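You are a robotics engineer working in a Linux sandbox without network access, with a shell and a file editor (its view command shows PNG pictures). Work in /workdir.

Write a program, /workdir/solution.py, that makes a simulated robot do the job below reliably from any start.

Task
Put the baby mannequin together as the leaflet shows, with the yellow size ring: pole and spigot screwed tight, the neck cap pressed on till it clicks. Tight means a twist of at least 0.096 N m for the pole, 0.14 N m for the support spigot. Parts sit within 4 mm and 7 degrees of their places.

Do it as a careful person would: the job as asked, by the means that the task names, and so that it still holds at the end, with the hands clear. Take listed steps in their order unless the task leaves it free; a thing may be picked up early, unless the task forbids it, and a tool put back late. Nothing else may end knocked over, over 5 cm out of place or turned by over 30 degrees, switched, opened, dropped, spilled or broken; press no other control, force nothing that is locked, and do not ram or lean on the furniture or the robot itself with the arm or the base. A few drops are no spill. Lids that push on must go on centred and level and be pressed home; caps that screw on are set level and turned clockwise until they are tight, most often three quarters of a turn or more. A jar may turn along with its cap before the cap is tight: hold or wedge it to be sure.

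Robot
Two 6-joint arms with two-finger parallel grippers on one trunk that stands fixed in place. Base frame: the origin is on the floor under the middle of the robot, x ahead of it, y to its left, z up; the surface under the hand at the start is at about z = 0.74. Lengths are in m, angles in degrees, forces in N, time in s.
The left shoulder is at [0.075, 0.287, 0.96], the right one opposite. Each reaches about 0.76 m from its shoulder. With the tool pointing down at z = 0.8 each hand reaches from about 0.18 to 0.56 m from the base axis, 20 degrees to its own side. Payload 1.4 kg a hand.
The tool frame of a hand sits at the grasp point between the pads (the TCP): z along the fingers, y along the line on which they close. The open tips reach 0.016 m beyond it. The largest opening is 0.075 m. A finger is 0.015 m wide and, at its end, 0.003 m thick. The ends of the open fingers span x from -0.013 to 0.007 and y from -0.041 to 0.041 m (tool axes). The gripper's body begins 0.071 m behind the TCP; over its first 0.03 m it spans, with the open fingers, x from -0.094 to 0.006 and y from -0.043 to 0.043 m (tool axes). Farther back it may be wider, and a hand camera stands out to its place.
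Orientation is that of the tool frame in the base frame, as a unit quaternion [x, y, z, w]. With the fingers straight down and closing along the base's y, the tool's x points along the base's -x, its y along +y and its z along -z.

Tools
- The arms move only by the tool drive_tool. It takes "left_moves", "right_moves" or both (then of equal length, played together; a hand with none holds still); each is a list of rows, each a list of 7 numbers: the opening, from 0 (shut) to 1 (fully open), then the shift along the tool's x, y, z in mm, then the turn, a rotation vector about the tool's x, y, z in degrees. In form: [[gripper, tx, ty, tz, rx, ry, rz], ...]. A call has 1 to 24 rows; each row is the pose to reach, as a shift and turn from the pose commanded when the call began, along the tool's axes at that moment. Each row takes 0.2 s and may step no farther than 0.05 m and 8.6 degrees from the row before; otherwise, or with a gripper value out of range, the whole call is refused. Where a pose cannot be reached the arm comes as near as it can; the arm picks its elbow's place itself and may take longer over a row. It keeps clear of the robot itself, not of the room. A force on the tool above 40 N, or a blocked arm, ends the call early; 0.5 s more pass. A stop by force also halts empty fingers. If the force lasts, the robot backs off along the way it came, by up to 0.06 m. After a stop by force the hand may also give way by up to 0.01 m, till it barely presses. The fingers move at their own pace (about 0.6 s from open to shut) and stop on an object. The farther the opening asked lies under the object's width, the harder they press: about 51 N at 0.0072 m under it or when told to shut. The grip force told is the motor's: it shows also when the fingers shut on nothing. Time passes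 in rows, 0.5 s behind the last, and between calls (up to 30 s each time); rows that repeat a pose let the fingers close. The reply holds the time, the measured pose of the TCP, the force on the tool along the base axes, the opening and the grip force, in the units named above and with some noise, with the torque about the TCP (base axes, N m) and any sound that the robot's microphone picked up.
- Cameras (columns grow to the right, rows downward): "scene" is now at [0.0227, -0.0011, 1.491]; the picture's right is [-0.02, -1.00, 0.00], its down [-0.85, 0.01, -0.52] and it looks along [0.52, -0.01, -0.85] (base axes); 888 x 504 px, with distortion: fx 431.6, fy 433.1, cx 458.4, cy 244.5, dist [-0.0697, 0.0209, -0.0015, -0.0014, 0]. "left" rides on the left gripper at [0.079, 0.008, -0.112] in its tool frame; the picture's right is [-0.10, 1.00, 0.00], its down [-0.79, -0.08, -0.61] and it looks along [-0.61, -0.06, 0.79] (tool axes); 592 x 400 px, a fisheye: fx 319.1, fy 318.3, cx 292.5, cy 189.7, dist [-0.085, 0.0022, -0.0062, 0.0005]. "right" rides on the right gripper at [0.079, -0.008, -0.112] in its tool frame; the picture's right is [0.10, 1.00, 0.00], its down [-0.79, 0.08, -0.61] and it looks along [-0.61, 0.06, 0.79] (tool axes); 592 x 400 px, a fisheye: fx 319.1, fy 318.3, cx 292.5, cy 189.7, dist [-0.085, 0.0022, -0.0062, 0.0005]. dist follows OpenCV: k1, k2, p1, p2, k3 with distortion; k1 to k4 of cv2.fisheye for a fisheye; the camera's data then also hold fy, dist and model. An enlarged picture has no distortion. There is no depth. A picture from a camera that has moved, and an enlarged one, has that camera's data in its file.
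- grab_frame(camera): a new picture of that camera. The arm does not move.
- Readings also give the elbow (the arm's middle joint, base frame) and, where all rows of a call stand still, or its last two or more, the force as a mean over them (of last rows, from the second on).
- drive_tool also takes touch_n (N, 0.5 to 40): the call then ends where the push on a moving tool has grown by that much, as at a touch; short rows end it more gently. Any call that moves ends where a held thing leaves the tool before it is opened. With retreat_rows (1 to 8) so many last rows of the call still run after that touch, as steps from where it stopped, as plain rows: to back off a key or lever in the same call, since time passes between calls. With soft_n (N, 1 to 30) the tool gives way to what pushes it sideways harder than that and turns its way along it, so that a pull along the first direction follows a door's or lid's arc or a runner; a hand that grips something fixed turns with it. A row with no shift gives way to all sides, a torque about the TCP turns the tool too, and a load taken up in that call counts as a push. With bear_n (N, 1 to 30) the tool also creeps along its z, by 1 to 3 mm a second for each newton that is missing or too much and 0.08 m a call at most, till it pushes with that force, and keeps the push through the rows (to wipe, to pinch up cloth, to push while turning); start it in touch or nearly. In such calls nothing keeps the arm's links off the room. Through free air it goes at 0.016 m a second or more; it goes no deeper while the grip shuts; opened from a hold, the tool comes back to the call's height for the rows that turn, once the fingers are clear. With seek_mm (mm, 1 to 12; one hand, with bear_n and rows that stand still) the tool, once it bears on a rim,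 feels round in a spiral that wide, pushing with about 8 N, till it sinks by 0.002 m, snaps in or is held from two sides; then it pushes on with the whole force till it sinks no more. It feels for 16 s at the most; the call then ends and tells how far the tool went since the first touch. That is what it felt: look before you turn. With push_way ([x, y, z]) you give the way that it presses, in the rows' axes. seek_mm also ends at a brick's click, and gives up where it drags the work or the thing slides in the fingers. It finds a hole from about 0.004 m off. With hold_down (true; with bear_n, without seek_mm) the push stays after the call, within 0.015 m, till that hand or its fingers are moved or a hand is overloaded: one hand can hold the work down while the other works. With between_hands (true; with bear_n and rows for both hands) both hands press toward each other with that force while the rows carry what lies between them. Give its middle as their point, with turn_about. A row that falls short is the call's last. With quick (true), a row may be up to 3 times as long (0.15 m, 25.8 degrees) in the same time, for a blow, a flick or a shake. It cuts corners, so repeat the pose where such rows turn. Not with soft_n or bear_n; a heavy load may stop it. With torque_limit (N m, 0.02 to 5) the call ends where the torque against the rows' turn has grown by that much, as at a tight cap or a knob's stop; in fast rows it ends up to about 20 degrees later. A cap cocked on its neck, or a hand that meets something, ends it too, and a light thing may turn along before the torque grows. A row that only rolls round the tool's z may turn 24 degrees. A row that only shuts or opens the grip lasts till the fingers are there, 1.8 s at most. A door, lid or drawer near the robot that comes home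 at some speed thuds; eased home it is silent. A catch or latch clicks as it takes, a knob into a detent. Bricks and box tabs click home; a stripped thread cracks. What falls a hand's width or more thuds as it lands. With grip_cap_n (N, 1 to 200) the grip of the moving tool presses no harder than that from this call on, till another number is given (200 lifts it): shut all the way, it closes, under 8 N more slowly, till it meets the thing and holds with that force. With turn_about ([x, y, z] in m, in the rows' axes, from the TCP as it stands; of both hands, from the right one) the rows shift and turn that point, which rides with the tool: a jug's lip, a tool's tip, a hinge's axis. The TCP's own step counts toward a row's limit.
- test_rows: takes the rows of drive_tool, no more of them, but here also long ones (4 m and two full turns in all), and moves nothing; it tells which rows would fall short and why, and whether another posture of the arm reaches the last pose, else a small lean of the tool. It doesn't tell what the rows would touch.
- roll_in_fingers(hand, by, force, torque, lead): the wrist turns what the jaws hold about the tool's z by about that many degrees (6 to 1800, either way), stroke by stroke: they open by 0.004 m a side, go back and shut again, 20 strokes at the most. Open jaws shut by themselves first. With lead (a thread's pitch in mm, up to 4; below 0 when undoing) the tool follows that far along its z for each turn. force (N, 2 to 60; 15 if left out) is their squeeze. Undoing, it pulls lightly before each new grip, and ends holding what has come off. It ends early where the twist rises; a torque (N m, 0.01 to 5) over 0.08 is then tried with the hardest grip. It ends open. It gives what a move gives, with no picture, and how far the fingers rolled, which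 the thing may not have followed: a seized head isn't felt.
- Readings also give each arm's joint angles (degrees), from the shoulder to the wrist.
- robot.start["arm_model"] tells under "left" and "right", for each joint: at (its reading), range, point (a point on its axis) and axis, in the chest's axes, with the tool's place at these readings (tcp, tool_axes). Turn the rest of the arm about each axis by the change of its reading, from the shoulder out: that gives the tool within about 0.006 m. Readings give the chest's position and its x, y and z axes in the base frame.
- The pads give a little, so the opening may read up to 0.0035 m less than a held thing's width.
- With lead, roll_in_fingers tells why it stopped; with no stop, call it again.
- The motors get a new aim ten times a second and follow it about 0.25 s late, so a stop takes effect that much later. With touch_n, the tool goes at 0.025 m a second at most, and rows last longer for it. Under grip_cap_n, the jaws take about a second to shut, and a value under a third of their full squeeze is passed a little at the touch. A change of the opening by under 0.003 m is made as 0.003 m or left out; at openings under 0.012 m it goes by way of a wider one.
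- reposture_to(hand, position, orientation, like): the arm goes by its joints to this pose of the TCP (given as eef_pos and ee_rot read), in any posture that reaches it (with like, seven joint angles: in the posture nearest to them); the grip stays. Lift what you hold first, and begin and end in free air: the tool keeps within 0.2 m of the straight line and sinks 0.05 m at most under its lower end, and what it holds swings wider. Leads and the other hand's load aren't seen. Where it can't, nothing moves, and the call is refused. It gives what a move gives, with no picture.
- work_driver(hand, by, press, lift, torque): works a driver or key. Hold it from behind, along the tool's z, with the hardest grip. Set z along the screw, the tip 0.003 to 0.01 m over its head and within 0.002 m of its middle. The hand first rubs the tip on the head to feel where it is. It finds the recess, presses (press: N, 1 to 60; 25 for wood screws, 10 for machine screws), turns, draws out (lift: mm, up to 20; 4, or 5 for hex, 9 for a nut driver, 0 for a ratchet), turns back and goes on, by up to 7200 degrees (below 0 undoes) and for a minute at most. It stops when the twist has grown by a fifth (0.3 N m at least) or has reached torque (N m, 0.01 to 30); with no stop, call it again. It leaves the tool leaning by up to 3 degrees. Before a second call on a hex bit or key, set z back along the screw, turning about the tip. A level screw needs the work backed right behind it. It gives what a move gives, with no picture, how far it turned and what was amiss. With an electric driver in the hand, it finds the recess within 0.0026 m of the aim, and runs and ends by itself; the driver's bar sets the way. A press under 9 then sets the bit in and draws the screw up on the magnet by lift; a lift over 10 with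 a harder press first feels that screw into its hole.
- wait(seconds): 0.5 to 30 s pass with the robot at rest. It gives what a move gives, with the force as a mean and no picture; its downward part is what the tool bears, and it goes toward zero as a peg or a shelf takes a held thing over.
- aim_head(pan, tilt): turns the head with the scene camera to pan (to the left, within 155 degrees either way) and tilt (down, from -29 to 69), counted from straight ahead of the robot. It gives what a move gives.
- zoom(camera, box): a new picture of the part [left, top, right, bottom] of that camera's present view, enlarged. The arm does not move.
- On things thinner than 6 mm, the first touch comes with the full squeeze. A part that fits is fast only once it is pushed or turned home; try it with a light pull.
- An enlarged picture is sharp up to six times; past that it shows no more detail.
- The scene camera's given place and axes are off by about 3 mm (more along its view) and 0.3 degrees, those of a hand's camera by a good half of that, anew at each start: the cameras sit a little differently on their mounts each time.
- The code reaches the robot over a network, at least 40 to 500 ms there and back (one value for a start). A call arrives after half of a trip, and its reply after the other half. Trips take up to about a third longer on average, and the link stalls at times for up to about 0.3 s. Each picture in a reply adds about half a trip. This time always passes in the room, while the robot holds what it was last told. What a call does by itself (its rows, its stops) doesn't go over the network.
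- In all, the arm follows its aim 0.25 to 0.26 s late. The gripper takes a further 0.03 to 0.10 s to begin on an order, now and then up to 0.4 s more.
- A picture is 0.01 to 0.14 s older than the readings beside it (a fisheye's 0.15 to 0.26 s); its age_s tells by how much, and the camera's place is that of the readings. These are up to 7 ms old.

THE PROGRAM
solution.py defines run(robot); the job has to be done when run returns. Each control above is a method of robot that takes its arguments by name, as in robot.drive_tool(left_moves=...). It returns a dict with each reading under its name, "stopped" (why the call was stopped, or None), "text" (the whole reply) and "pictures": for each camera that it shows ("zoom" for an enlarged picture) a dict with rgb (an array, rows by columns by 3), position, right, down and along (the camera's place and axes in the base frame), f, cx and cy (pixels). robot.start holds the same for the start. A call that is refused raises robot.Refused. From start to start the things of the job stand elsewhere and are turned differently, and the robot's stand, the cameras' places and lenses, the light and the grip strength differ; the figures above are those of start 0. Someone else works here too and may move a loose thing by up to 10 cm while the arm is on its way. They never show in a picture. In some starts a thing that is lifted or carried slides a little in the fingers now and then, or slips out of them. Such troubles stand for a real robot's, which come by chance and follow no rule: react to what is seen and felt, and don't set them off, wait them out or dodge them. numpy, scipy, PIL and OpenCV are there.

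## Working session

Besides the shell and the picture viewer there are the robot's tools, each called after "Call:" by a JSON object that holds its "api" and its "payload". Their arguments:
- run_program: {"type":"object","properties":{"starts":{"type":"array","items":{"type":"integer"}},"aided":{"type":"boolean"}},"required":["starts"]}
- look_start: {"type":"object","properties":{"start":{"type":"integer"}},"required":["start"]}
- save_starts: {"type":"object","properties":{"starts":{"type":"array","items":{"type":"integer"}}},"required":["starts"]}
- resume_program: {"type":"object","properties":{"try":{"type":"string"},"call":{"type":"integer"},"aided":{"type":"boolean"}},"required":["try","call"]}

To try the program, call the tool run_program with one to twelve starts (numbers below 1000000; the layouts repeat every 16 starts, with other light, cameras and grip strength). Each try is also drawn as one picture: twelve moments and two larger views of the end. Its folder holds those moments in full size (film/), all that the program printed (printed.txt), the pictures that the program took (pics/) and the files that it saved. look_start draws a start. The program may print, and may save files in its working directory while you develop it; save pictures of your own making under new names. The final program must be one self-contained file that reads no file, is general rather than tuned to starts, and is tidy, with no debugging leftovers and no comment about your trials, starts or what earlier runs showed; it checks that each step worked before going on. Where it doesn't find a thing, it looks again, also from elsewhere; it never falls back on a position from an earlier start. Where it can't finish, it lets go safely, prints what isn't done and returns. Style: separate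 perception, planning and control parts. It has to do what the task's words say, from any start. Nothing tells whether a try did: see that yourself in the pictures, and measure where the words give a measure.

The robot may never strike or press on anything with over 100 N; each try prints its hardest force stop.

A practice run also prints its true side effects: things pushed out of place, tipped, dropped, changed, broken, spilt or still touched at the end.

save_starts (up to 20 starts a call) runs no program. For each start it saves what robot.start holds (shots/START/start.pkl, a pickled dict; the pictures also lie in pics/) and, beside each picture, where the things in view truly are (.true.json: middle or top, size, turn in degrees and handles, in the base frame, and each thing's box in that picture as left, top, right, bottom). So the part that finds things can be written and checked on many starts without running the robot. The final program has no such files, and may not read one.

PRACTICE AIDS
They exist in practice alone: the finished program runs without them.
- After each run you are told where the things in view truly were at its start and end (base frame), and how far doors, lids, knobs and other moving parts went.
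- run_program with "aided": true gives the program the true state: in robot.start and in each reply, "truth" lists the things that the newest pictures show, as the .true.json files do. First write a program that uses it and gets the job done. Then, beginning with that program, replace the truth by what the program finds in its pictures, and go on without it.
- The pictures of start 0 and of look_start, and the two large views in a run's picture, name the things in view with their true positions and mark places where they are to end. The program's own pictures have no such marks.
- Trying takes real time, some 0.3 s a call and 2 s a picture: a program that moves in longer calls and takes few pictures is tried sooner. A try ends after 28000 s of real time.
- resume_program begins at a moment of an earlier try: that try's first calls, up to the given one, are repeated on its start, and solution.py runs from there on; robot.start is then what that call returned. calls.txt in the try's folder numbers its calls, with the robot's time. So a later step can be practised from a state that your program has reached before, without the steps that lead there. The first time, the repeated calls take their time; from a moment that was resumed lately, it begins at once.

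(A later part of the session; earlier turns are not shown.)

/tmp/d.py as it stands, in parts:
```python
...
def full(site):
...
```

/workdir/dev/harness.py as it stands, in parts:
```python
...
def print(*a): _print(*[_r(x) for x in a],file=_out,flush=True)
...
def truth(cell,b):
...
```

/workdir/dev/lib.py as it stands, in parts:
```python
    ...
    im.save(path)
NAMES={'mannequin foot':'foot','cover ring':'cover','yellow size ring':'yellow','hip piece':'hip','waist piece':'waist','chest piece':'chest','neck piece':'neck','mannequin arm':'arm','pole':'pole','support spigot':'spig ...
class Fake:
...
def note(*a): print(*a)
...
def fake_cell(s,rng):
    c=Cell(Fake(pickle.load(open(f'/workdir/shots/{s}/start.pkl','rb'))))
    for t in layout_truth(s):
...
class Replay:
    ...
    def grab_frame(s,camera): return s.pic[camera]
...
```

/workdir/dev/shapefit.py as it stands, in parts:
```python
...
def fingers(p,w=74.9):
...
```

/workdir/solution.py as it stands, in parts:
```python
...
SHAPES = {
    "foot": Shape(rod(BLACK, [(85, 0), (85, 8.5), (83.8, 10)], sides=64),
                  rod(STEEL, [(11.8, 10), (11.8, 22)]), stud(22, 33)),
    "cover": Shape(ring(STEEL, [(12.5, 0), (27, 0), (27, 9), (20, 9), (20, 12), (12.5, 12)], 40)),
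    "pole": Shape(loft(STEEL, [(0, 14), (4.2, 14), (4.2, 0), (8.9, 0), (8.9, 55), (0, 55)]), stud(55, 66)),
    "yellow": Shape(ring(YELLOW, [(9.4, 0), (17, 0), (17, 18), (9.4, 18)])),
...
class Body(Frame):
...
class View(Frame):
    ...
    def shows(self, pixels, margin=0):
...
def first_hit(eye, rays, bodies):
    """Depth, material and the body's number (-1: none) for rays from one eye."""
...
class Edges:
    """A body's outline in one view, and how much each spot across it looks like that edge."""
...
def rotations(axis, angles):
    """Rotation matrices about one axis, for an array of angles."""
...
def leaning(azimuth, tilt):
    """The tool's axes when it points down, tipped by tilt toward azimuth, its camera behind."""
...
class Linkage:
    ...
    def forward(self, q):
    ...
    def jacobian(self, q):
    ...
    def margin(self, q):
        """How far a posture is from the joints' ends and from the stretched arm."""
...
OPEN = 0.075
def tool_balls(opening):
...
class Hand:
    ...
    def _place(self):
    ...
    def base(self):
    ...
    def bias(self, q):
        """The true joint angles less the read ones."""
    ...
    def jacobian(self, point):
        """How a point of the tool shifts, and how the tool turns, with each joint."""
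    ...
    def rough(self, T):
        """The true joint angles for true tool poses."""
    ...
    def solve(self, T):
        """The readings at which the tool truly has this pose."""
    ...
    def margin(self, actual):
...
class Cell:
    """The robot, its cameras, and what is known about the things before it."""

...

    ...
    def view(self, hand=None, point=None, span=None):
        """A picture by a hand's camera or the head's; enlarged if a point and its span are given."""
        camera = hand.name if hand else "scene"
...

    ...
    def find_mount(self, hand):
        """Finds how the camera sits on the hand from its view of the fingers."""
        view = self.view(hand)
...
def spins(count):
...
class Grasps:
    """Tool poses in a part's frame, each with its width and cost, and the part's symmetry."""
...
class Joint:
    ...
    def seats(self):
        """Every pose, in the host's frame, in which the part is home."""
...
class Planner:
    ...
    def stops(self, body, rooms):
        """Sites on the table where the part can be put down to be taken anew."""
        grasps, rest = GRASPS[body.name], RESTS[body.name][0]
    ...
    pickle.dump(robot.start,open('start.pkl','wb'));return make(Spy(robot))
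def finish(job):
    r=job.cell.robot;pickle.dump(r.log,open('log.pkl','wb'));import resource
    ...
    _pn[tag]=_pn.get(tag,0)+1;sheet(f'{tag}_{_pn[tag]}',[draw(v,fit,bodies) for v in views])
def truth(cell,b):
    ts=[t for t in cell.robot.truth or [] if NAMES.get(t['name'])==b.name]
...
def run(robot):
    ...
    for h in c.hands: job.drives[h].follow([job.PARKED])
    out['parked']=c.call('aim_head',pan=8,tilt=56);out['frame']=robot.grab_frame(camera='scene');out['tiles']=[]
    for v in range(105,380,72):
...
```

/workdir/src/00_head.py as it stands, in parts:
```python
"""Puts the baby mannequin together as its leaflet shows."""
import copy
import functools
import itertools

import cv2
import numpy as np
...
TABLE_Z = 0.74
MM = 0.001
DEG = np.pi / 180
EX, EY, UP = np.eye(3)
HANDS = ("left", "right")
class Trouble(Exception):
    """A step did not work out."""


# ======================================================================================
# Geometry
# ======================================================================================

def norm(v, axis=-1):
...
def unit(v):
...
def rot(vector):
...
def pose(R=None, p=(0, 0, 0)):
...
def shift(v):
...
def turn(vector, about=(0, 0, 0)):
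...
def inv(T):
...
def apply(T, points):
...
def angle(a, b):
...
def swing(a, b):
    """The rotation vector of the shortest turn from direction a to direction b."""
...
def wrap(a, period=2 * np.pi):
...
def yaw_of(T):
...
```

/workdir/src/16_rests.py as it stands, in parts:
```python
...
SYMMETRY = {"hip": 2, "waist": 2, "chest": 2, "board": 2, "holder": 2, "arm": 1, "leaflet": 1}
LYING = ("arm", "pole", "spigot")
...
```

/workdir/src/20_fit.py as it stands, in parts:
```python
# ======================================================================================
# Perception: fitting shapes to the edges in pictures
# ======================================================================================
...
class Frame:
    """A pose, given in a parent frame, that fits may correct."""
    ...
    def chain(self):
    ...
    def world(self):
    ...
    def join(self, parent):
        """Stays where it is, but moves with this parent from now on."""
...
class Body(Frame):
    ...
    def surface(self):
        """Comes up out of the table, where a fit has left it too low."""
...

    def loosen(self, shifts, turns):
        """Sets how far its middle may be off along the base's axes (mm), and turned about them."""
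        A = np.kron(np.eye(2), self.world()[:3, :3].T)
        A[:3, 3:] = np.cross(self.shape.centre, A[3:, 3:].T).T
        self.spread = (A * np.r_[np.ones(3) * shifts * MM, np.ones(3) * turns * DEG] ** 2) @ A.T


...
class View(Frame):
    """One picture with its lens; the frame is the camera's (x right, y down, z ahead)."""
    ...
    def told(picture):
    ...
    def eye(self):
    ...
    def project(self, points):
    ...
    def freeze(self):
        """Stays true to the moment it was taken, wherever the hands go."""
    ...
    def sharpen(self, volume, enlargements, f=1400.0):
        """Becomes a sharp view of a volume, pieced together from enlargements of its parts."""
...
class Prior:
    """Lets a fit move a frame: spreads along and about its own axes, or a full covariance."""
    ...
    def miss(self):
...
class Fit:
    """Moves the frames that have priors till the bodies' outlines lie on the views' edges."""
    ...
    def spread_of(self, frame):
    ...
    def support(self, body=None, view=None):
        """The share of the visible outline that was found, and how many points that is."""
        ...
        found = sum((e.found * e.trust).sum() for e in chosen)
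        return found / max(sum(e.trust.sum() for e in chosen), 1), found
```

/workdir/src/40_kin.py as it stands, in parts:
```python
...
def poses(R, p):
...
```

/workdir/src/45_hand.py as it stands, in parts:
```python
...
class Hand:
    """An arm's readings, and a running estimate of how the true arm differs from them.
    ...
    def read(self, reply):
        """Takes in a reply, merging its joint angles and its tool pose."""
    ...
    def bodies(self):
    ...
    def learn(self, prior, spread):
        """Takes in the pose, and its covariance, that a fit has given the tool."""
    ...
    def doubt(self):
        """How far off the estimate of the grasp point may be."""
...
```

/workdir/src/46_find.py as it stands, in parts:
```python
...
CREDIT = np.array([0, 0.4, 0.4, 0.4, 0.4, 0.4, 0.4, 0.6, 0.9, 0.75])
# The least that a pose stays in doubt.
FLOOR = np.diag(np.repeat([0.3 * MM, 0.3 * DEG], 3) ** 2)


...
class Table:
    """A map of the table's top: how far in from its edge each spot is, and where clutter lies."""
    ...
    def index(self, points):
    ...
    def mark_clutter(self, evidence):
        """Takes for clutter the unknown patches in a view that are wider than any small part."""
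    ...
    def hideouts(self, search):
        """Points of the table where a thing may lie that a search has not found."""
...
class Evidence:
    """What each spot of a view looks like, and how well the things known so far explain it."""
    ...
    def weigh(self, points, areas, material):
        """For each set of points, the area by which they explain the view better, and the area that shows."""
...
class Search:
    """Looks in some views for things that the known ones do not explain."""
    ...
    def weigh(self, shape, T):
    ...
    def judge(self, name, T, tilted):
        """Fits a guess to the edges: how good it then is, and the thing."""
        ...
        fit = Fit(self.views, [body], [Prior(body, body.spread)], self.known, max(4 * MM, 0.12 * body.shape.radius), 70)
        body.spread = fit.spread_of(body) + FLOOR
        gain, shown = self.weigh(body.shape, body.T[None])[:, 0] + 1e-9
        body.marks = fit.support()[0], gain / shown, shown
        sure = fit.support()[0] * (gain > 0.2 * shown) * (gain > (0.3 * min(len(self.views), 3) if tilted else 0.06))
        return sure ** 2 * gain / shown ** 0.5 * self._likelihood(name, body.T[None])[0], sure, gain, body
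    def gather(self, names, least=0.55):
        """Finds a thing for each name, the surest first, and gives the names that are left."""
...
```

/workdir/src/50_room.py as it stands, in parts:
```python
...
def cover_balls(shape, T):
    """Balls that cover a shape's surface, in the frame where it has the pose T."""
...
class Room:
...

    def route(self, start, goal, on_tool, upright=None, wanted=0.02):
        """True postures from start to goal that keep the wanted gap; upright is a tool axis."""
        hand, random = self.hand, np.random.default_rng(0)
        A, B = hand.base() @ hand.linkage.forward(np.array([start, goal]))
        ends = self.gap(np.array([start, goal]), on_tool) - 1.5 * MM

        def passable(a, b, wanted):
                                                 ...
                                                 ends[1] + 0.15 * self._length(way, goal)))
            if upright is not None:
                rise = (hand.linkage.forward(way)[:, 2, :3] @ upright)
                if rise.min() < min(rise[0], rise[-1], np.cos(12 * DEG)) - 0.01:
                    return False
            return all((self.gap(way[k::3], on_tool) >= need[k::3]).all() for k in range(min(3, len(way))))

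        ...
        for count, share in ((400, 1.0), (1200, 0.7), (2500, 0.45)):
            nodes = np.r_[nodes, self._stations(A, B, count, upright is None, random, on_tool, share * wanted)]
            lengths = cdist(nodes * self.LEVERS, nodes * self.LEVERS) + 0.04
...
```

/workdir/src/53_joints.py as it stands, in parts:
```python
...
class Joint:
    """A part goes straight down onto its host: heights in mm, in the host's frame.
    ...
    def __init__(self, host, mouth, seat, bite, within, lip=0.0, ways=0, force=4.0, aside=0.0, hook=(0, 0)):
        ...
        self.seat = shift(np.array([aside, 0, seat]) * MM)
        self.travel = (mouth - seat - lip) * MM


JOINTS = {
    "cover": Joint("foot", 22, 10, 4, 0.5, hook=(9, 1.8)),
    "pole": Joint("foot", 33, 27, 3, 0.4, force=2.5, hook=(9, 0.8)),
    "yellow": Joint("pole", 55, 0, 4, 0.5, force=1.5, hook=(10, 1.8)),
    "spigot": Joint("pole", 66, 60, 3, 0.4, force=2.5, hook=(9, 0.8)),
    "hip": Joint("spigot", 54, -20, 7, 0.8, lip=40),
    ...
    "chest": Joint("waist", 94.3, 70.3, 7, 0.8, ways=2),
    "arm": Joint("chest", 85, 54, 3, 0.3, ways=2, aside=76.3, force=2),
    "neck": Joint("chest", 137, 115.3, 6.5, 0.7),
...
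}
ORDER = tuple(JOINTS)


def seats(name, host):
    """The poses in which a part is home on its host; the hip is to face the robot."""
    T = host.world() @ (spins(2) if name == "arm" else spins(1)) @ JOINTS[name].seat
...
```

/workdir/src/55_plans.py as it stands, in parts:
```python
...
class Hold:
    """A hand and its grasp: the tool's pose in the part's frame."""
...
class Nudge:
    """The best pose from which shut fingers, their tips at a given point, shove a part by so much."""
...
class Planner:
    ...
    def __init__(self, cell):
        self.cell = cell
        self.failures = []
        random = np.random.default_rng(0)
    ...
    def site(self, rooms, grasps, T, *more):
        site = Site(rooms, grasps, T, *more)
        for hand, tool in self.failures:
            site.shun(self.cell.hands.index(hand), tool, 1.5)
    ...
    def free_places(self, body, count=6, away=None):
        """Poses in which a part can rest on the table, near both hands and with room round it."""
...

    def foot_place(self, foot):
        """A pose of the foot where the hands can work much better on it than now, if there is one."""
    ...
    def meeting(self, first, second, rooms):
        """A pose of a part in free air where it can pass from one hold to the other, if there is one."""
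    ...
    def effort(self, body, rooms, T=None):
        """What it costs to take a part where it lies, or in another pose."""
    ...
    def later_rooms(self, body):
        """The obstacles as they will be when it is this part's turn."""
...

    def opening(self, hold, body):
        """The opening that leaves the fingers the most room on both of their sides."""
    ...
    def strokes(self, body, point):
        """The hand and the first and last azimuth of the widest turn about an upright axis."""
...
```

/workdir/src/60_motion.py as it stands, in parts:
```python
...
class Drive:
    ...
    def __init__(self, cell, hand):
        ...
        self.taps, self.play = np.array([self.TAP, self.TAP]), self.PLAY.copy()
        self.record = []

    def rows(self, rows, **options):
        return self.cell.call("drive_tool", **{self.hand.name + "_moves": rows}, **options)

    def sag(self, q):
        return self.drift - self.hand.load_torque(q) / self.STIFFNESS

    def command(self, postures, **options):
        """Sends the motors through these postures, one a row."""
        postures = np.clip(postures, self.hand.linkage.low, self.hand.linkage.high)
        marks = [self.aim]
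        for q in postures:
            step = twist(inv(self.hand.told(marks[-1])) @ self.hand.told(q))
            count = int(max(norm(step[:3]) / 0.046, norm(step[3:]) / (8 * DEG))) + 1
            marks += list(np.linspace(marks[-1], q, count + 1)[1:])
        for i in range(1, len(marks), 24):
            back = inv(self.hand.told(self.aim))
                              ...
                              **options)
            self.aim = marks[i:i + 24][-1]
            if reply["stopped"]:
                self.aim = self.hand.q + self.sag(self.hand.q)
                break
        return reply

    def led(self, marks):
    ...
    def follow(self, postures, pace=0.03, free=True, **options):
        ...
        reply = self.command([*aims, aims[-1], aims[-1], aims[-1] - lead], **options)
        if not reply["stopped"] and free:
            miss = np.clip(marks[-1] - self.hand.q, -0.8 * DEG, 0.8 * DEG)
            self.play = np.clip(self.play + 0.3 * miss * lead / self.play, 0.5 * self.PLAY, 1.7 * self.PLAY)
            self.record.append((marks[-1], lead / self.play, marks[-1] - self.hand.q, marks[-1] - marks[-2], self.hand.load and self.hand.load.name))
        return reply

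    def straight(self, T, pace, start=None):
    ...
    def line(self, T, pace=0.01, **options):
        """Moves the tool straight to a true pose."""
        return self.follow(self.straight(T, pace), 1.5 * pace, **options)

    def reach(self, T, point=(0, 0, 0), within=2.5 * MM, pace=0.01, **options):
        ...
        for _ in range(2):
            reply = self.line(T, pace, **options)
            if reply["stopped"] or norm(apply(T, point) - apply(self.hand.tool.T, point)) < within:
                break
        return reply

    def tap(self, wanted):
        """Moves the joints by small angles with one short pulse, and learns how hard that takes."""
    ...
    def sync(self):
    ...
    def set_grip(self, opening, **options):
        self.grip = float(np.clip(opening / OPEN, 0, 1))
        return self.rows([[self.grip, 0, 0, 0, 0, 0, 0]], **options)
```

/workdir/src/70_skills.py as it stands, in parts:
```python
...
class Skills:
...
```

```bash
cd /workdir; cp -r src /tmp/src_old2; python - <<'EOF'
import re
def sub(path, old, new, count=1):
    s=open(path).read()
    assert old in s, (path, old)
    open(path,'w').write(s.replace(old,new,count))

# ---- Body: slack by role
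sub('src/20_fit.py','''    def loosen(self, shifts, turns):
        """Sets how far its middle may be off along the base's axes (mm), and turned about them."""
        A = np.kron(np.eye(2), self.world()[:3, :3].T)
        A[:3, 3:] = np.cross(self.shape.centre, A[3:, 3:].T).T
        self.spread = (A * np.r_[np.ones(3) * shifts * MM, np.ones(3) * turns * DEG] ** 2) @ A.T
''','''    def leeway(self, shifts, turns):
        """The covariance if its middle is so far off along the base's axes (mm), and turned about them."""
        A = np.kron(np.eye(2), self.world()[:3, :3].T)
        A[:3, 3:] = np.cross(self.shape.centre, A[3:, 3:].T).T
        return (A * np.r_[np.ones(3) * shifts * MM, np.ones(3) * turns * DEG] ** 2) @ A.T

    def loosen(self, shifts, turns):
        self.spread = self.leeway(shifts, turns)

    def slack(self):
        """The covariance of how a touch may move it: on its host, on the table, or in the fingers."""
        if isinstance(self.parent, Body):
            return self.leeway(0.4, (0.5, 0.5, 3 if self.name == "hip" else 0.5))
        if self.parent is None and self.T[2, 2] > np.cos(DEG) and self.T[2, 3] < TABLE_Z + 2 * MM:
            return self.leeway((2, 2, 0.2), (0.1, 0.1, 2.5))
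        return self.leeway(2, 2.5)

    def unsettle(self, scale=1.0):
        self.spread = self.spread + scale ** 2 * self.slack()
''')
sub('src/20_fit.py','''        return found / max(sum(e.trust.sum() for e in chosen), 1), found
''','''        return found / max(sum(e.trust.sum() for e in chosen), 1), found

    def denies(self, body):
        """Whether the views show the place where a body is thought to be, but not the body."""
        shown = sum(e.trust.sum() for e in self.edges if e.body is body)
        return shown > 12 and self.support(body)[0] < 0.4
''')
sub('src/46_find.py','''        body.spread = fit.spread_of(body) + FLOOR
''','''        body.surface()
        body.spread = fit.spread_of(body) + body.slack() / 16
''')
sub('src/46_find.py','''# The least that a pose stays in doubt.
FLOOR = np.diag(np.repeat([0.3 * MM, 0.3 * DEG], 3) ** 2)
''','')
sub('src/46_find.py','''        body.marks = fit.support()[0], gain / shown, shown
''','''        mark(body, fit.support()[0], gain / shown, shown)
''')
sub('src/53_joints.py','''    "arm": Joint("chest", 85, 54, 3, 0.3, ways=2, aside=76.3, force=2),''','''    "arm": Joint("chest", 85, 54, 7, 0.3, ways=2, aside=76.3, force=2, hook=(-7, 2.0)),''')
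sub('src/53_joints.py','''ORDER = tuple(JOINTS)
''','''ORDER = tuple(JOINTS)
# For the screwed parts: the twist that counts as tight (N m), and the height at which they are turned.
THREADS = {"pole": (0.096, 42 * MM), "spigot": (0.14, 13 * MM)}
PITCH, TURNS = 1.25 * MM, 4
''')
sub('src/53_joints.py','''        self.travel = (mouth - seat - lip) * MM
''','''        self.travel = (mouth - seat - lip) * MM
        self.rise = self.travel + (lip + 20) * MM
''')
EOF
cat > src/47_cell.py <<'EOF'

# ======================================================================================
# Perception: keeping track of the hands and the things
# ======================================================================================

class Cell:
    """The robot, its cameras, and what is known about the things before it."""

    WORKPLACE = np.array(list(itertools.product((0.24, 0.85), (-0.58, 0.7), (TABLE_Z, 0.88))))
    LARGE = ("hip", "waist", "chest", "foot", "holder", "board")
    SMALL = ("arm", "arm", "neck", "cap", "yellow", "blue", "cover", "spigot", "pole")

    def __init__(self, robot):
        self.robot = robot
        self.hands = [Hand(name, robot.start) for name in HANDS]
        self.things = []
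        self.head = self.table = None
        self.clicks = 0
        self.lenses = {name: View(picture) for name, picture in robot.start["pictures"].items()}

    def call(self, control, **arguments):
        try:
            reply = getattr(self.robot, control)(**arguments)
        except self.robot.Refused as refusal:
            raise Trouble(f"{control} was refused: {refusal}") from refusal
        for hand in self.hands:
            hand.read(reply)
        self.clicks += "click" in reply["text"]
        return reply

    def named(self, name):
        return [body for body in self.things if body.name == name]

    def mounted(self, name):
        return [body for body in self.named(name) if body.chain()[-1] in self.named("foot")]

    def family(self, body):
        return [b for b in self.things if b.chain()[-1] is body.chain()[-1]]

    def missing(self):
        return list((Counter(self.LARGE + self.SMALL) - Counter(b.name for b in self.things)).elements())

    def forget(self, body):
        self.things = [b for b in self.things if b is not body]
        for hand in self.hands:
            hand.load = None if hand.load is body else hand.load

    def other(self, hand):
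        return self.hands[1 - self.hands.index(hand)]

    def holder_of(self, body):
        return next((hand for hand in self.hands if hand.tool in body.chain()), None)

    def marks(self):
        """The things that stand firm at well-known places."""
        return [b for b in self.things if b.name not in LYING + ("leaflet",) and not self.holder_of(b)]

    def view(self, hand=None, point=None, span=None):
        """A picture by a hand's camera or the head's; enlarged if a point and its span are given."""
        camera = hand.name if hand else "scene"
        lens = self.lenses[camera]
        lens.T, lens.parent = (hand.mount, hand.tool) if hand else (np.eye(4), self.head)
        if point is None:
            picture = self.robot.grab_frame(camera=camera)["pictures"][camera]
        else:
            half = np.clip(span / 2 * lens.f[0] / norm(point - lens.eye()), 42, 150)
            half = half * (np.ones(2) if hand else lens.size / lens.size[1])
            middle = np.clip(lens.project(point), half, lens.size - half)
            frame = np.r_[middle - half, middle + half].astype(int).tolist()
            picture = self.robot.zoom(camera=camera, box=frame)["pictures"]["zoom"]
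        view = View(picture, lens.T, lens.parent)
        view.screens = [body for h in self.hands for body in h.bodies()
                        if not (h is hand and (body is h.camera or body.name == "link"))]
        return view

    def views_of(self, body, hand):
        return [self.view(hand), self.view(None, body.middle(), 2.5 * body.shape.radius + 0.05)]

    def overview(self, f=1400.0):
        """A sharp view of the whole workplace by the head's camera."""
        view = self.view()
        pixels = view.project(self.WORKPLACE)
        size = (0.93 * view.size * view.f[0] / f).astype(int)
        low, high = np.maximum(pixels.min(0), 0), np.minimum(pixels.max(0), view.size) - size
        corners = [np.linspace(a, b, int((b - a) / (0.85 * n)) + 2).astype(int) for a, b, n in zip(low, high, size)]
        boxes = [np.r_[corner, corner + size].tolist() for corner in itertools.product(*corners)]
        view.sharpen(self.WORKPLACE, [self.robot.zoom(camera="scene", box=b)["pictures"]["zoom"] for b in boxes], f)
        return view

    def survey(self):
        """Maps the table, finds the things on it, and from their sizes how the head's camera sits."""
        self.head = Frame(View.told(self.robot.grab_frame(camera="scene")["pictures"]["scene"]))
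        plain, view = self.view(), self.overview()
        self.table = Table(plain)
        search = Search([plain], self.table, [])
        search.gather(["leaflet"], 0.3)
        search = Search([view], self.table, search.known)
        search.gather(self.LARGE, 0.35)
        self.things = search.known
        marks = self.marks()
        for body in marks:
            body.loosen((10, 10, 0.05), (0.02, 0.02, 3))
        priors = [Prior(self.head, np.r_[4 * MM, 4 * MM, 8 * MM, np.full(3, 0.35 * DEG)])]
        Fit([view], marks, priors + [Prior(b, b.spread) for b in marks], self.things, 4 * MM)
        for body in marks:
            body.spread = body.slack() / 16
        self.table.mark_clutter(Evidence(view, self.table, self.things))
        self.seek([view])
        return view.freeze()

    def seek(self, views):
        """Finds those of the missing things that the views show; gives the spots where the rest may lie."""
        search = Search(views, self.table, self.things)
        search.gather(self.missing())
        note("  seek", len(views), [truth(self, b) for b in search.known[len(self.things):]])
        self.things = search.known
        return self.table.hideouts(search)

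    def observe(self, views, sought, hands=(), reach=5 * MM):
        """Fits some things, what is joined to them, and hands to the views; changes nothing if these deny it."""
        loose = [b for b in self.things if any(b in self.family(body) for body in sought)]
        marks = [b for b in self.marks() if hands and b not in loose]
        for scale in (0, 3):
            by_hand = [hand.prior() for hand in hands]
            priors = by_hand + [Prior(body, body.spread + scale ** 2 * body.slack()) for body in loose]
            fit = Fit(views, loose + marks, priors, self.things, reach + 3 * scale * MM)
            report(self, views, sought, hands, priors, fit, scale)
            if not any(fit.denies(body) for body in [*sought, *[None] * bool(hands)]):
                for hand, prior in zip(hands, by_hand):
                    hand.learn(prior, fit.spread_of(hand.tool))
                for body in loose:
                    body.surface()
                    body.spread = fit.spread_of(body) + body.slack() / 36
                return True
            for prior in priors:
                prior.frame.T = prior.T
        return False

    def confirm(self, views, sought, hands=(), reach=5 * MM):
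        if not self.observe(views, sought, hands, reach):
            raise Trouble(f"the {' or the '.join(body.name for body in sought)} is not where it was")

    def strays(self, view):
        """The things on the table that a view does not show at their places."""
        return [body for body in self.things if body.parent is None and body.name != "leaflet"
                and not self.observe([view], [body], reach=4 * MM)]

    def trace(self, root, views):
        """Follows a thing that carries others to where it has been shoved."""
        family, before = self.family(root), root.T
        search = Search(views, self.table, [b for b in self.things if b not in family])
        moves = poses(np.eye(3), np.mgrid[-0.14:0.14:0.007, -0.14:0.14:0.007, 0:1].reshape(3, -1).T)
        worth = sum(search.weigh(b.shape, moves @ b.world())[0] * b.shape.areas.sum() for b in family)
        root.T = moves[worth.argmax()] @ before
        root.unsettle(3)
        if not self.observe(views, [root], reach=10 * MM):
            root.T = before

    def reconsider(self, body, views):
        """Searches anew for a thing whose outline misleads; tells whether it lies much otherwise than thought."""
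        search, T = Search(views, self.table, [b for b in self.things if b is not body]), body.world()
        guesses = [T, T @ turn(EX * np.pi, body.shape.centre)] + search.guesses(body.name, True)
        offers = [search.judge(body.name, guess, True) for guess in guesses]
        worth, sure, _, best = max(offers, key=lambda offer: offer[0])
        axes = (0, 2) if body.name in SYMMETRY else (2,)
        same = [offer[0] for offer in offers if norm(offer[3].middle() - body.middle()) < 4 * MM
                and all(angle(offer[3].T[:3, k], T[:3, k]) < 12 * DEG for k in axes)]
        note("  reconsider", [round(o[0], 2) for o in offers], sure, same, truth(self, body), truth(self, best))
        if sure > 0.5 and worth > 1.12 * max(same, default=0):
            body.T, body.spread = best.T, best.spread
            return True
        return False

    def locate(self, hand):
        """Finds where a hand truly is from its camera's view of the things, and gives that view."""
        view, marks, prior = self.view(hand), self.marks(), hand.prior()
        Fit([view], marks, [prior], self.things, float(np.clip(2.5 * hand.doubt(), 4 * MM, 40 * MM)), 60)
        fit = Fit([view], marks, [prior], self.things, 3 * MM, 100)
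        share, amount = fit.support()
        note("  locate", hand.name, share, amount, prior.miss() * 1e3)
        if share < 0.55 or amount < 60:
            hand.tool.T = prior.T
        else:
            hand.learn(prior, fit.spread_of(hand.tool))
        return view.freeze()

    def find_mount(self, hand):
        """Finds how the camera sits on the hand from its view of the fingers."""
        view = self.view(hand)
        view.screens = [hand.palm]
        fit = Fit([view], hand.fingers, [Prior(view, np.repeat([1.7 * MM, 0.17 * DEG], 3))], (), 6 * MM, 200)
        if fit.support()[0] > 0.55:
            hand.mount = view.T
        return fit.support()[0] > 0.55
EOF
python - <<'EOF'
def sub(path, old, new, count=1):
    s=open(path).read()
    assert old in s, (path, old)
    open(path,'w').write(s.replace(old,new,count))
sub('/workdir/src/20_fit.py','''        shown = sum(e.trust.sum() for e in self.edges if e.body is body)
''','''        shown = sum(e.trust.sum() for e in self.edges if body in (None, e.body))
''')
sub('/workdir/src/00_head.py','import itertools\n','import itertools\nfrom collections import Counter\n')
EOF
grep -h -o '"text": "[^"]*' runs/020_start0/*.txt 2>/dev/null | head -2; python - <<'EOF'
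import pickle,collections,glob
c=collections.Counter();keys=set()
for f in glob.glob('/workdir/runs/02[0-7]*/log.pkl'):
    try: L=pickle.load(open(f,'rb'))
    except Exception as e: continue
    for n,k,a,r in L:
        keys|=set(r)
        for l in r['text'].split('\n'):
            if not any(l.startswith(k) for k in('left_','right_','chest','head','time','truth')):
                import re
                c[re.sub(r'-?[\d.]+','#',l)[:170]]+=1
print(keys)
for l,n in c.most_common(30): print(n,l)
EOF
```

```text
{'the right forearm leant on something, up to 9 N', 'left_eef_pos', '1.58 times; it has an f, cx and cy of its own', 'right_force', '5.33 times; it has an f, cx and cy of its own', '5.95 times; it has an f, cx and cy of its own', '5.90 times; it has an f, cx and cy of its own', 'chest position', '4.52 times; it has an f, cx and cy of its own', '3.84 times; it has an f, cx and cy of its own', '3.06 times; it has an f, cx and cy of its own', '5.83 times; it has an f, cx and cy of its own', '5.96 times; it has an f, cx and cy of its own', 'left_force', '5.92 times; it has an f, cx and cy of its own', '5.37 times; it has an f, cx and cy of its own', 'right_elbow', '5.66 times; it has an f, cx and cy of its own', '4.17 times; it has an f, cx and cy of its own', '2.84 times; it has an f, cx and cy of its own', '5.17 times; it has an f, cx and cy of its own', '2.92 times; it has an f, cx and cy of its own', '5.78 times; it has an f, cx and cy of its own', '3.22 times; it has an f, cx and cy of its own', '2.69 times; it has an f, cx and cy of its own', '5.79 times; it has an f, cx and cy of its own', '2.71 times; it has an f, cx and cy of its own', '1.63 times; it has an f, cx and cy of its own', '2.60 times; it has an f, cx and cy of its own', 'left_mean force', '2.94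 times; it has an f, cx and cy of its own', '3.51 times; it has an f, cx and cy of its own', 'left_finger_force', '4.72 times; it has an f, cx and cy of its own', '2.98 times; it has an f, cx and cy of its own', 'left_ee_rot', '5.85 times; it has an f, cx and cy of its own', '5.59 times; it has an f, cx and cy of its own', 'truth', '2.33 times; it has an f, cx and cy of its own', '4.30 times; it has an f, cx and cy of its own', '3.55 times; it has an f, cx and cy of its own', '3.16 times; it has an f, cx and cy of its own', '5.51 times; it has an f, cx and cy of its own', '5.11 times; it has an f, cx and cy of its own', 'right_joint angles', '3.20 times; it has an f, cx and cy of its own', '5.82 times; it has an f, cx and cy of its own', '2.75 times; it has an f, cx and cy of its own', '5.73 times; it has an f, cx and cy of its own', '5.94 times; it has an f, cx and cy of its own', 'left_elbow', '3.48 times; it has an f, cx and cy of its own', '5.67 times; it has an f, cx and cy of its own', '3.04 times; it has an f, cx and cy of its own', '5.89 times; it has an f, cx and cy of its own', 'stopped', '3.99 times; it has an f, cx and cy of its own', '4.14 times; it has an f, cx and cy of its own', '4.13 times; it has an f, cx and cy of its own', '4.79 times; it has an f, cx and cy of its own', '4.28 times; it has an f, cx and cy of its own', 'the right forearm leant on something, up to 8 N', '5.70 times; it has an f, cx and cy of its own', '3.53 times; it has an f, cx and cy of its own', '4.26 times; it has an f, cx and cy of its own', '2.66 times; it has an f, cx and cy of its own', '3.25 times; it has an f, cx and cy of its own', 'the right forearm leant on something, up to 5 N', '3.09 times; it has an f, cx and cy of its own', '2.42 times; it has an f, cx and cy of its own',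 '1.54 times; it has an f, cx and cy of its own', '3.10 times; it has an f, cx and cy of its own', '4.65 times; it has an f, cx and cy of its own', 'text', "left joints allow a turn about the tool's z of", 'stopped in row 17 (left hand)', '3.05 times; it has an f, cx and cy of its own', '4.75 times; it has an f, cx and cy of its own', '4.33 times; it has an f, cx and cy of its own', "right joints allow a turn about the tool's z of", '5.14 times; it has an f, cx and cy of its own', '2.86 times; it has an f, cx and cy of its own', '2.13 times; it has an f, cx and cy of its own', '4.94 times; it has an f, cx and cy of its own', 'the right forearm leant on something, up to 11 N', '5.58 times; it has an f, cx and cy of its own', '5.81 times; it has an f, cx and cy of its own', 'right_finger_force', 'left_torque', '1.51 times; it has an f, cx and cy of its own', '5.86 times; it has an f, cx and cy of its own', 'stopped in row 14 (left hand)', '3.24 times; it has an f, cx and cy of its own', '2.53 times; it has an f, cx and cy of its own', '3.12 times; it has an f, cx and cy of its own', '3.23 times; it has an f, cx and cy of its own', '5.80 times; it has an f, cx and cy of its own', '2.51 times; it has an f, cx and cy of its own', '3.31 times; it has an f, cx and cy of its own', '4.23 times; it has an f, cx and cy of its own', '1.44 times; it has an f, cx and cy of its own', 'left_width', '2.77 times; it has an f, cx and cy of its own', '5.09 times; it has an f, cx and cy of its own', '2.76 times; it has an f, cx and cy of its own', '3.08 times; it has an f, cx and cy of its own', '2.40 times; it has an f, cx and cy of its own', '2.61 times; it has an f, cx and cy of its own', 'right_width', '5.91 times; it has an f, cx and cy of its own', '4.11 times; it has an f, cx and cy of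 its own', '5.93 times; it has an f, cx and cy of its own', '4.25 times; it has an f, cx and cy of its own', '1.53 times; it has an f, cx and cy of its own', 'right_mean force', '5.87 times; it has an f, cx and cy of its own', 'the right forearm leant on something, up to 12 N', 'right_eef_pos', '5.47 times; it has an f, cx and cy of its own', '3.18 times; it has an f, cx and cy of its own', '2.93 times; it has an f, cx and cy of its own', '2.44 times; it has an f, cx and cy of its own', '2.80 times; it has an f, cx and cy of its own', '3.50 times; it has an f, cx and cy of its own', '1.49 times; it has an f, cx and cy of its own', 'right_ee_rot', 'stops so far', '4.01 times; it has an f, cx and cy of its own', '2.97 times; it has an f, cx and cy of its own', 'left_joint angles', '5.21 times; it has an f, cx and cy of its own', '2.78 times; it has an f, cx and cy of its own', '5.88 times; it has an f, cx and cy of its own', '5.74 times; it has an f, cx and cy of its own', '3.44 times; it has an f, cx and cy of its own', 'time', '5.61 times; it has an f, cx and cy of its own', '2.99 times; it has an f, cx and cy of its own', '3.17 times; it has an f, cx and cy of its own', 'chest axes', '5.29 times; it has an f, cx and cy of its own', '5.44 times; it has an f, cx and cy of its own', '3.00 times; it has an f, cx and cy of its own', 'taken', '1.50 times; it has an f, cx and cy of its own', '4.63 times; it has an f, cx and cy of its own', '2.59 times; it has an f, cx and cy of its own', '2.67 times; it has an f, cx and cy of its own', '1.52 times; it has an f, cx and cy of its own', '5.72 times; it has an f, cx and cy of its own', 'right hand out of reach, approached as far as the arm can', '5.77 times; it has an f, cx and cy of its own', '3.14 times; it has an f, cx and cy of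 its own', '5.46 times; it has an f, cx and cy of its own', '3.27 times; it has an f, cx and cy of its own', 'head pan, tilt', '2.73 times; it has an f, cx and cy of its own', 'right_torque'}
886 left joints allow a turn about the tool's z of: [#, #]
777 right joints allow a turn about the tool's z of: [#, #]
366 # times; it has an f, cx and cy of its own
350 taken
10 the right forearm leant on something, up to # N
5 stops so far: #
2 stopped in row # (left hand): the arm was blocked (hand on something outside); the commanded pose is now the measured one
1 right hand out of reach, approached as far as the arm can: row # (row #: the arm can't take that pose from this posture; short by # m and # degrees)
```

```bash
cd /workdir; python - <<'EOF'
def sub(path, old, new, count=1):
    s=open(path).read()
    assert old in s, (path, old)
    open(path,'w').write(s.replace(old,new,count))
M='src/60_motion.py'
sub(M,'''        self.record = []

    def rows(self, rows, **options):
        return self.cell.call("drive_tool", **{self.hand.name + "_moves": rows}, **options)
''','''
    def rows(self, rows, **options):
        hand = self.hand
        reply = self.cell.call("drive_tool", **{hand.name + "_moves": rows}, **options)
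        heard(reply)
        if reply["stopped"]:
            self.aim = hand.q.copy()
        if hand.load and hand.width < 4 * MM:
            lost = hand.load
            self.cell.forget(lost)
            raise Trouble(f"the {lost.name} has slipped out of the fingers")
        if reply["stopped"]:
            raise Stopped(f"the {hand.name} arm was stopped: {reply['stopped']}")
        return reply
''')
sub(M,'''            self.aim = marks[i:i + 24][-1]
            if reply["stopped"]:
                self.aim = self.hand.q + self.sag(self.hand.q)
                break
        return reply
''','''            self.aim = marks[i:i + 24][-1]
        return reply
''')
sub(M,'''        if not reply["stopped"] and free:
''','''        if "out of reach" in reply["text"]:
            self.sync()
        elif free:
''')
sub(M,'''            self.record.append((marks[-1], lead / self.play, marks[-1] - self.hand.q, marks[-1] - marks[-2], self.hand.load and self.hand.load.name))
        return reply
''','')
sub(M,'''        return self.follow(self.straight(T, pace), 1.5 * pace, **options)''','''        self.follow(self.straight(T, pace), 1.5 * pace, **options)''')
sub(M,'''            reply = self.line(T, pace, **options)
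            if reply["stopped"] or norm(apply(T, point) - apply(self.hand.tool.T, point)) < within:
                break
        return reply
''','''            self.line(T, pace, **options)
            if norm(apply(T, point) - apply(self.hand.tool.T, point)) < within:
                break
''')
sub(M,'''    def tap(self, wanted):''','''    def retreat(self, move, free=True):
        """Moves the tool straight by so much, or as far that way as it can go."""
        for share in (1, 0.7, 0.4):
            T = shift(move * share) @ self.hand.tool.T
            if self.hand.margin(self.hand.rough(T)) > 0:
                return self.line(T, free=free)

    def tap(self, wanted):''')
sub(M,'''        return self.rows([[self.grip, 0, 0, 0, 0, 0, 0]], **options)
''','''        self.rows([[self.grip, 0, 0, 0, 0, 0, 0]], **options)
''')
sub('src/00_head.py','''    """A step did not work out."""
''','''    """A step did not work out."""


class Stopped(Trouble):
    """The robot ended a move early."""
''')
R='src/50_room.py'
sub(R,'''    def route(self, start, goal, on_tool, upright=None, wanted=0.02):
        """True postures from start to goal that keep the wanted gap; upright is a tool axis."""
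        hand, random = self.hand, np.random.default_rng(0)
        A, B = hand.base() @ hand.linkage.forward(np.array([start, goal]))
        ends = self.gap(np.array([start, goal]), on_tool) - 1.5 * MM
''','''    def route(self, goal, opening, wanted=0.02):
        """True postures that lead to the goal and keep the wanted gap; a load stays over the table."""
        hand, load, random = self.hand, self.hand.load, np.random.default_rng(0)
        start, on_tool = hand.actual(), tool_balls(hand.width if load else opening)
        if load:
            on_tool = np.r_[on_tool, cover_balls(load.shape, load.T)]
        bulky = bool(load) and load.shape.radius > 0.085
        A, B = hand.base() @ hand.linkage.forward(np.array([start, goal]))
        ends = self.gap(np.array([start, goal]), on_tool) - 1.5 * MM
''')
sub(R,'''            if upright is not None:
                rise = (hand.linkage.forward(way)[:, 2, :3] @ upright)
                if rise.min() < min(rise[0], rise[-1], np.cos(12 * DEG)) - 0.01:
                    return False
''','''            if load:
                T = hand.base() @ hand.linkage.forward(np.r_[way, [start, goal]]) @ load.T
                inside, rise = self.table.inside[self.table.index(T[:, :3, 3])], T[:, 2, 2]
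                if (inside.min() < min(*inside[-2:], 0.05) - 0.01
                        or bulky and rise.min() < min(*rise[-2:], np.cos(12 * DEG)) - 0.01):
                    return False
''')
sub(R,'count, upright is None, random','count, not bulky, random')
P='src/55_plans.py'
sub(P,'''    def opening(self, hold, body):''','''    def next_part(self, name):
        """The part of this name that goes on next, and the poses in which it is home."""
        cell, joint = self.cell, JOINTS[name]
        done = cell.mounted(name)
        bodies = [b for b in cell.named(name) if b not in done]
        goals = [T for T in seats(name, cell.mounted(joint.host)[0])
                 if all(norm((T - b.world())[:3, 3]) > 0.02 for b in done)]
        if not bodies:
            raise Trouble(f"the {name} is not to be seen")
        if len(goals) == 1 and len(bodies) == 1:
            return bodies[0], goals
        costs = np.array([[min(self.plan(b, [T], joint.rise).cost, 40) for T in goals] for b in bodies])
        others = costs[::-1, ::-1] if costs.shape == (2, 2) else 0
        note("  pairings", costs.tolist())
        i, k = np.unravel_index((1.1 * costs + others).argmin(), costs.shape)
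        return bodies[i], [goals[k]]

    def vantage(self, spots, views):
        """The hand and posture from which a hand's camera sees these spots best, and from a new side."""
        random, offers = np.random.default_rng(len(views)), []
        spots, eyes = random.permutation(spots)[:150], np.array([view.eye() for view in views])
        before = unit(spots[:, None] - eyes)
        shown = np.stack([view.shows(view.project(spots)) & self.in_sight(view.eye(), spots) for view in views], 1)
        for room in [self.room(hand) for hand in self.cell.hands]:
            azimuth, tilt, roll, *place = random.uniform((-1.5, -0.9, -2, 0.3, -0.7, 0.88),
                                                         (1.5, 0.9, 2, 0.75, 0.7, 1.15), (8000, 6)).T
            tools = poses(leaning(azimuth, tilt) @ rotations(UP, roll), np.transpose(place))
            tools = tools[room.hand.margin(room.hand.rough(tools)) > 6 * DEG]
            cameras, actual = tools @ room.hand.mount, room.hand.rough(tools)
            rays = spots - cameras[:, None, :3, 3]
            local = unit(rays) @ cameras[:, :3, :3]
            ahead = (local[..., 2] > 0.75) & (local[..., 1] > -0.45) & (local[..., 1] < 0.05)
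            novelty = 1 - (np.einsum("csk,svk->csv", unit(rays), before) * shown).max(-1).clip(0.8, 1)
            worth = ahead * (novelty + 0.01) / np.maximum(norm(rays), 0.25) ** 2
            best = np.argsort(-worth.sum(1))[:150]
            for i in best[room.gap(actual[best], tool_balls(OPEN)) > 0.035][:60:2]:
                offers.append((worth[i] @ self.in_sight(cameras[i, :3, 3], spots), room.hand, actual[i]))
        if not offers:
            raise Trouble("found no place to look from")
        return max(offers, key=lambda offer: offer[0])[1:]

    def in_sight(self, eye, spots):
        return first_hit(eye, unit(spots - eye), self.cell.things)[0] > norm(spots - eye)

    def opening(self, hold, body):''')
sub(P,'self.failures = []','self.tried = []')
sub(P,'for hand, tool in self.failures:','for hand, tool in self.tried:')
EOF
cat > src/65_insert.py <<'EOF'


class Insertion:
    """Brings the part in a hand down onto its host, till it has this pose in the host's frame."""
    HOVER = 7 * MM

    def __init__(self, drive, host, seat):
        self.cell, self.hand, self.drive = drive.cell, drive.hand, drive
        self.body, self.host, self.joint = self.hand.load, host, JOINTS[self.hand.load.name]
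        self.seat = seat
        if not self.joint.ways:
            turned = inv(host.world()) @ self.body.world()
            self.seat = pose(rot(swing(turned[:3, 2], UP)) @ turned[:3, :3], seat[:3, 3])
        self.inward = unit((self.hand.base() - host.world())[:3, 3] * (1, 1, 0))
        self.side = self.across = None
        self.take_side(max(self.sides(), key=self.take_side))

    def sides(self):
        """The sides from which the part may be drawn to the mouth."""
        if self.joint.ways and self.joint.tilt:
            return [way * unit((self.host.world() @ self.seat)[:3, 1] * (1, 1, 0)) for way in (1, -1)]
        return spins(8)[:, :3, :3] @ self.inward

    def take_side(self, side):
        """Gives how well this side suits the arm: best is that of its shoulder."""
        self.side, self.across = side, np.cross(UP, side)
        tools = np.array([self.tool(UP * height, self.joint.tilt) for height in (2 * self.HOVER, -self.HOVER)])
        return min(self.hand.margin(self.hand.rough(tools)).min() / DEG, 4) + side @ self.inward

    def lip(self):
        return apply(self.body.T, self.joint.lip)

    def mouth(self):
        return apply(self.host.world() @ self.seat, self.joint.lip) + UP * self.joint.travel

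    def gap(self):
        return apply(self.hand.tool.T, self.lip()) - self.mouth()

    def tool(self, gap, tilt=0.0):
        """The tool's pose with the part's lip so far from the mouth, dipping on the chosen side."""
        R = rot(self.across * tilt) @ (self.host.world() @ self.seat)[:3, :3]
        return pose(R, self.mouth() + gap) @ shift(-self.joint.lip) @ inv(self.body.T)

    def look(self, reach=2.5 * MM, from_head=False):
        cell, body, hand = self.cell, self.body, self.hand
        point, limb = apply(body.world(), self.joint.lip), body.name == "arm"
        views = [cell.view(hand), cell.view(hand, point, 0.1 if limb else max(0.08, 2 * body.shape.radius))]
        if from_head or limb or body.shape.radius > 0.085:
            views.append(cell.view(None, point, 0.1 if limb else 2 * body.shape.radius + 0.06))
        cell.confirm(views, [body, self.host.chain()[-1]], [hand], reach)

    def look_anew(self):
        """Looks after a touch, which may have moved the part in the fingers, and its host."""
        for body in [self.body, *self.cell.family(self.host)]:
            body.unsettle()
        self.look(5 * MM, True)

    def entered(self):
        return self.gap()[2] < -self.joint.bite

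    def hover(self, aim):
        """Holds the part over its mouth, so that lowering it by the shoulder lands it at the aim."""
        drive, joint = self.drive, self.joint
        J = self.hand.jacobian(self.lip())[:3, 1]
        for _ in range(3):
            if not 0 < self.gap()[2] < 2 * self.HOVER or norm(drive.landing(self.lip(), self.mouth() + aim)[1]) > 6 * MM:
                drive.reach(self.tool(aim + J / J[2] * self.HOVER, joint.tilt), self.lip(), 3 * MM)
            self.look()
            gaps(self, "hover")
            if norm(drive.landing(self.lip(), self.mouth() + aim)[1]) < 1.4 * joint.within:
                break
            drive.steer(self.lip(), self.mouth() + aim, joint.within)

    def hook(self):
        """Draws the tilted part over the rim till it catches and sinks."""
        for pull in (1.5, 2.5, 3.5, 4.5):
            gap = self.gap()
            if self.entered() or gap @ self.side < -2.5 * MM:
                break
            path = [self.tool(gap - self.side * 2.5 * MM - UP * 1.5 * MM, self.joint.tilt)]
            self.drive.push(self.lip(), -pull * self.side - 1.5 * UP, path, 2 * self.across, 0.5 * MM)
            gaps(self, "drawn")

    def stir(self):
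        for way in (self.across, self.side):
            if not self.entered():
                self.drive.push(self.lip(), -2 * UP, [self.tool(self.gap() - UP * 4 * MM)], 3 * way, 0.4 * MM)
                gaps(self, "stirred")

    def withdraw(self):
        if self.hand.load and self.gap()[2] < self.HOVER:
            T = shift(UP * (0.012 - self.gap()[2])) @ self.hand.tool.T
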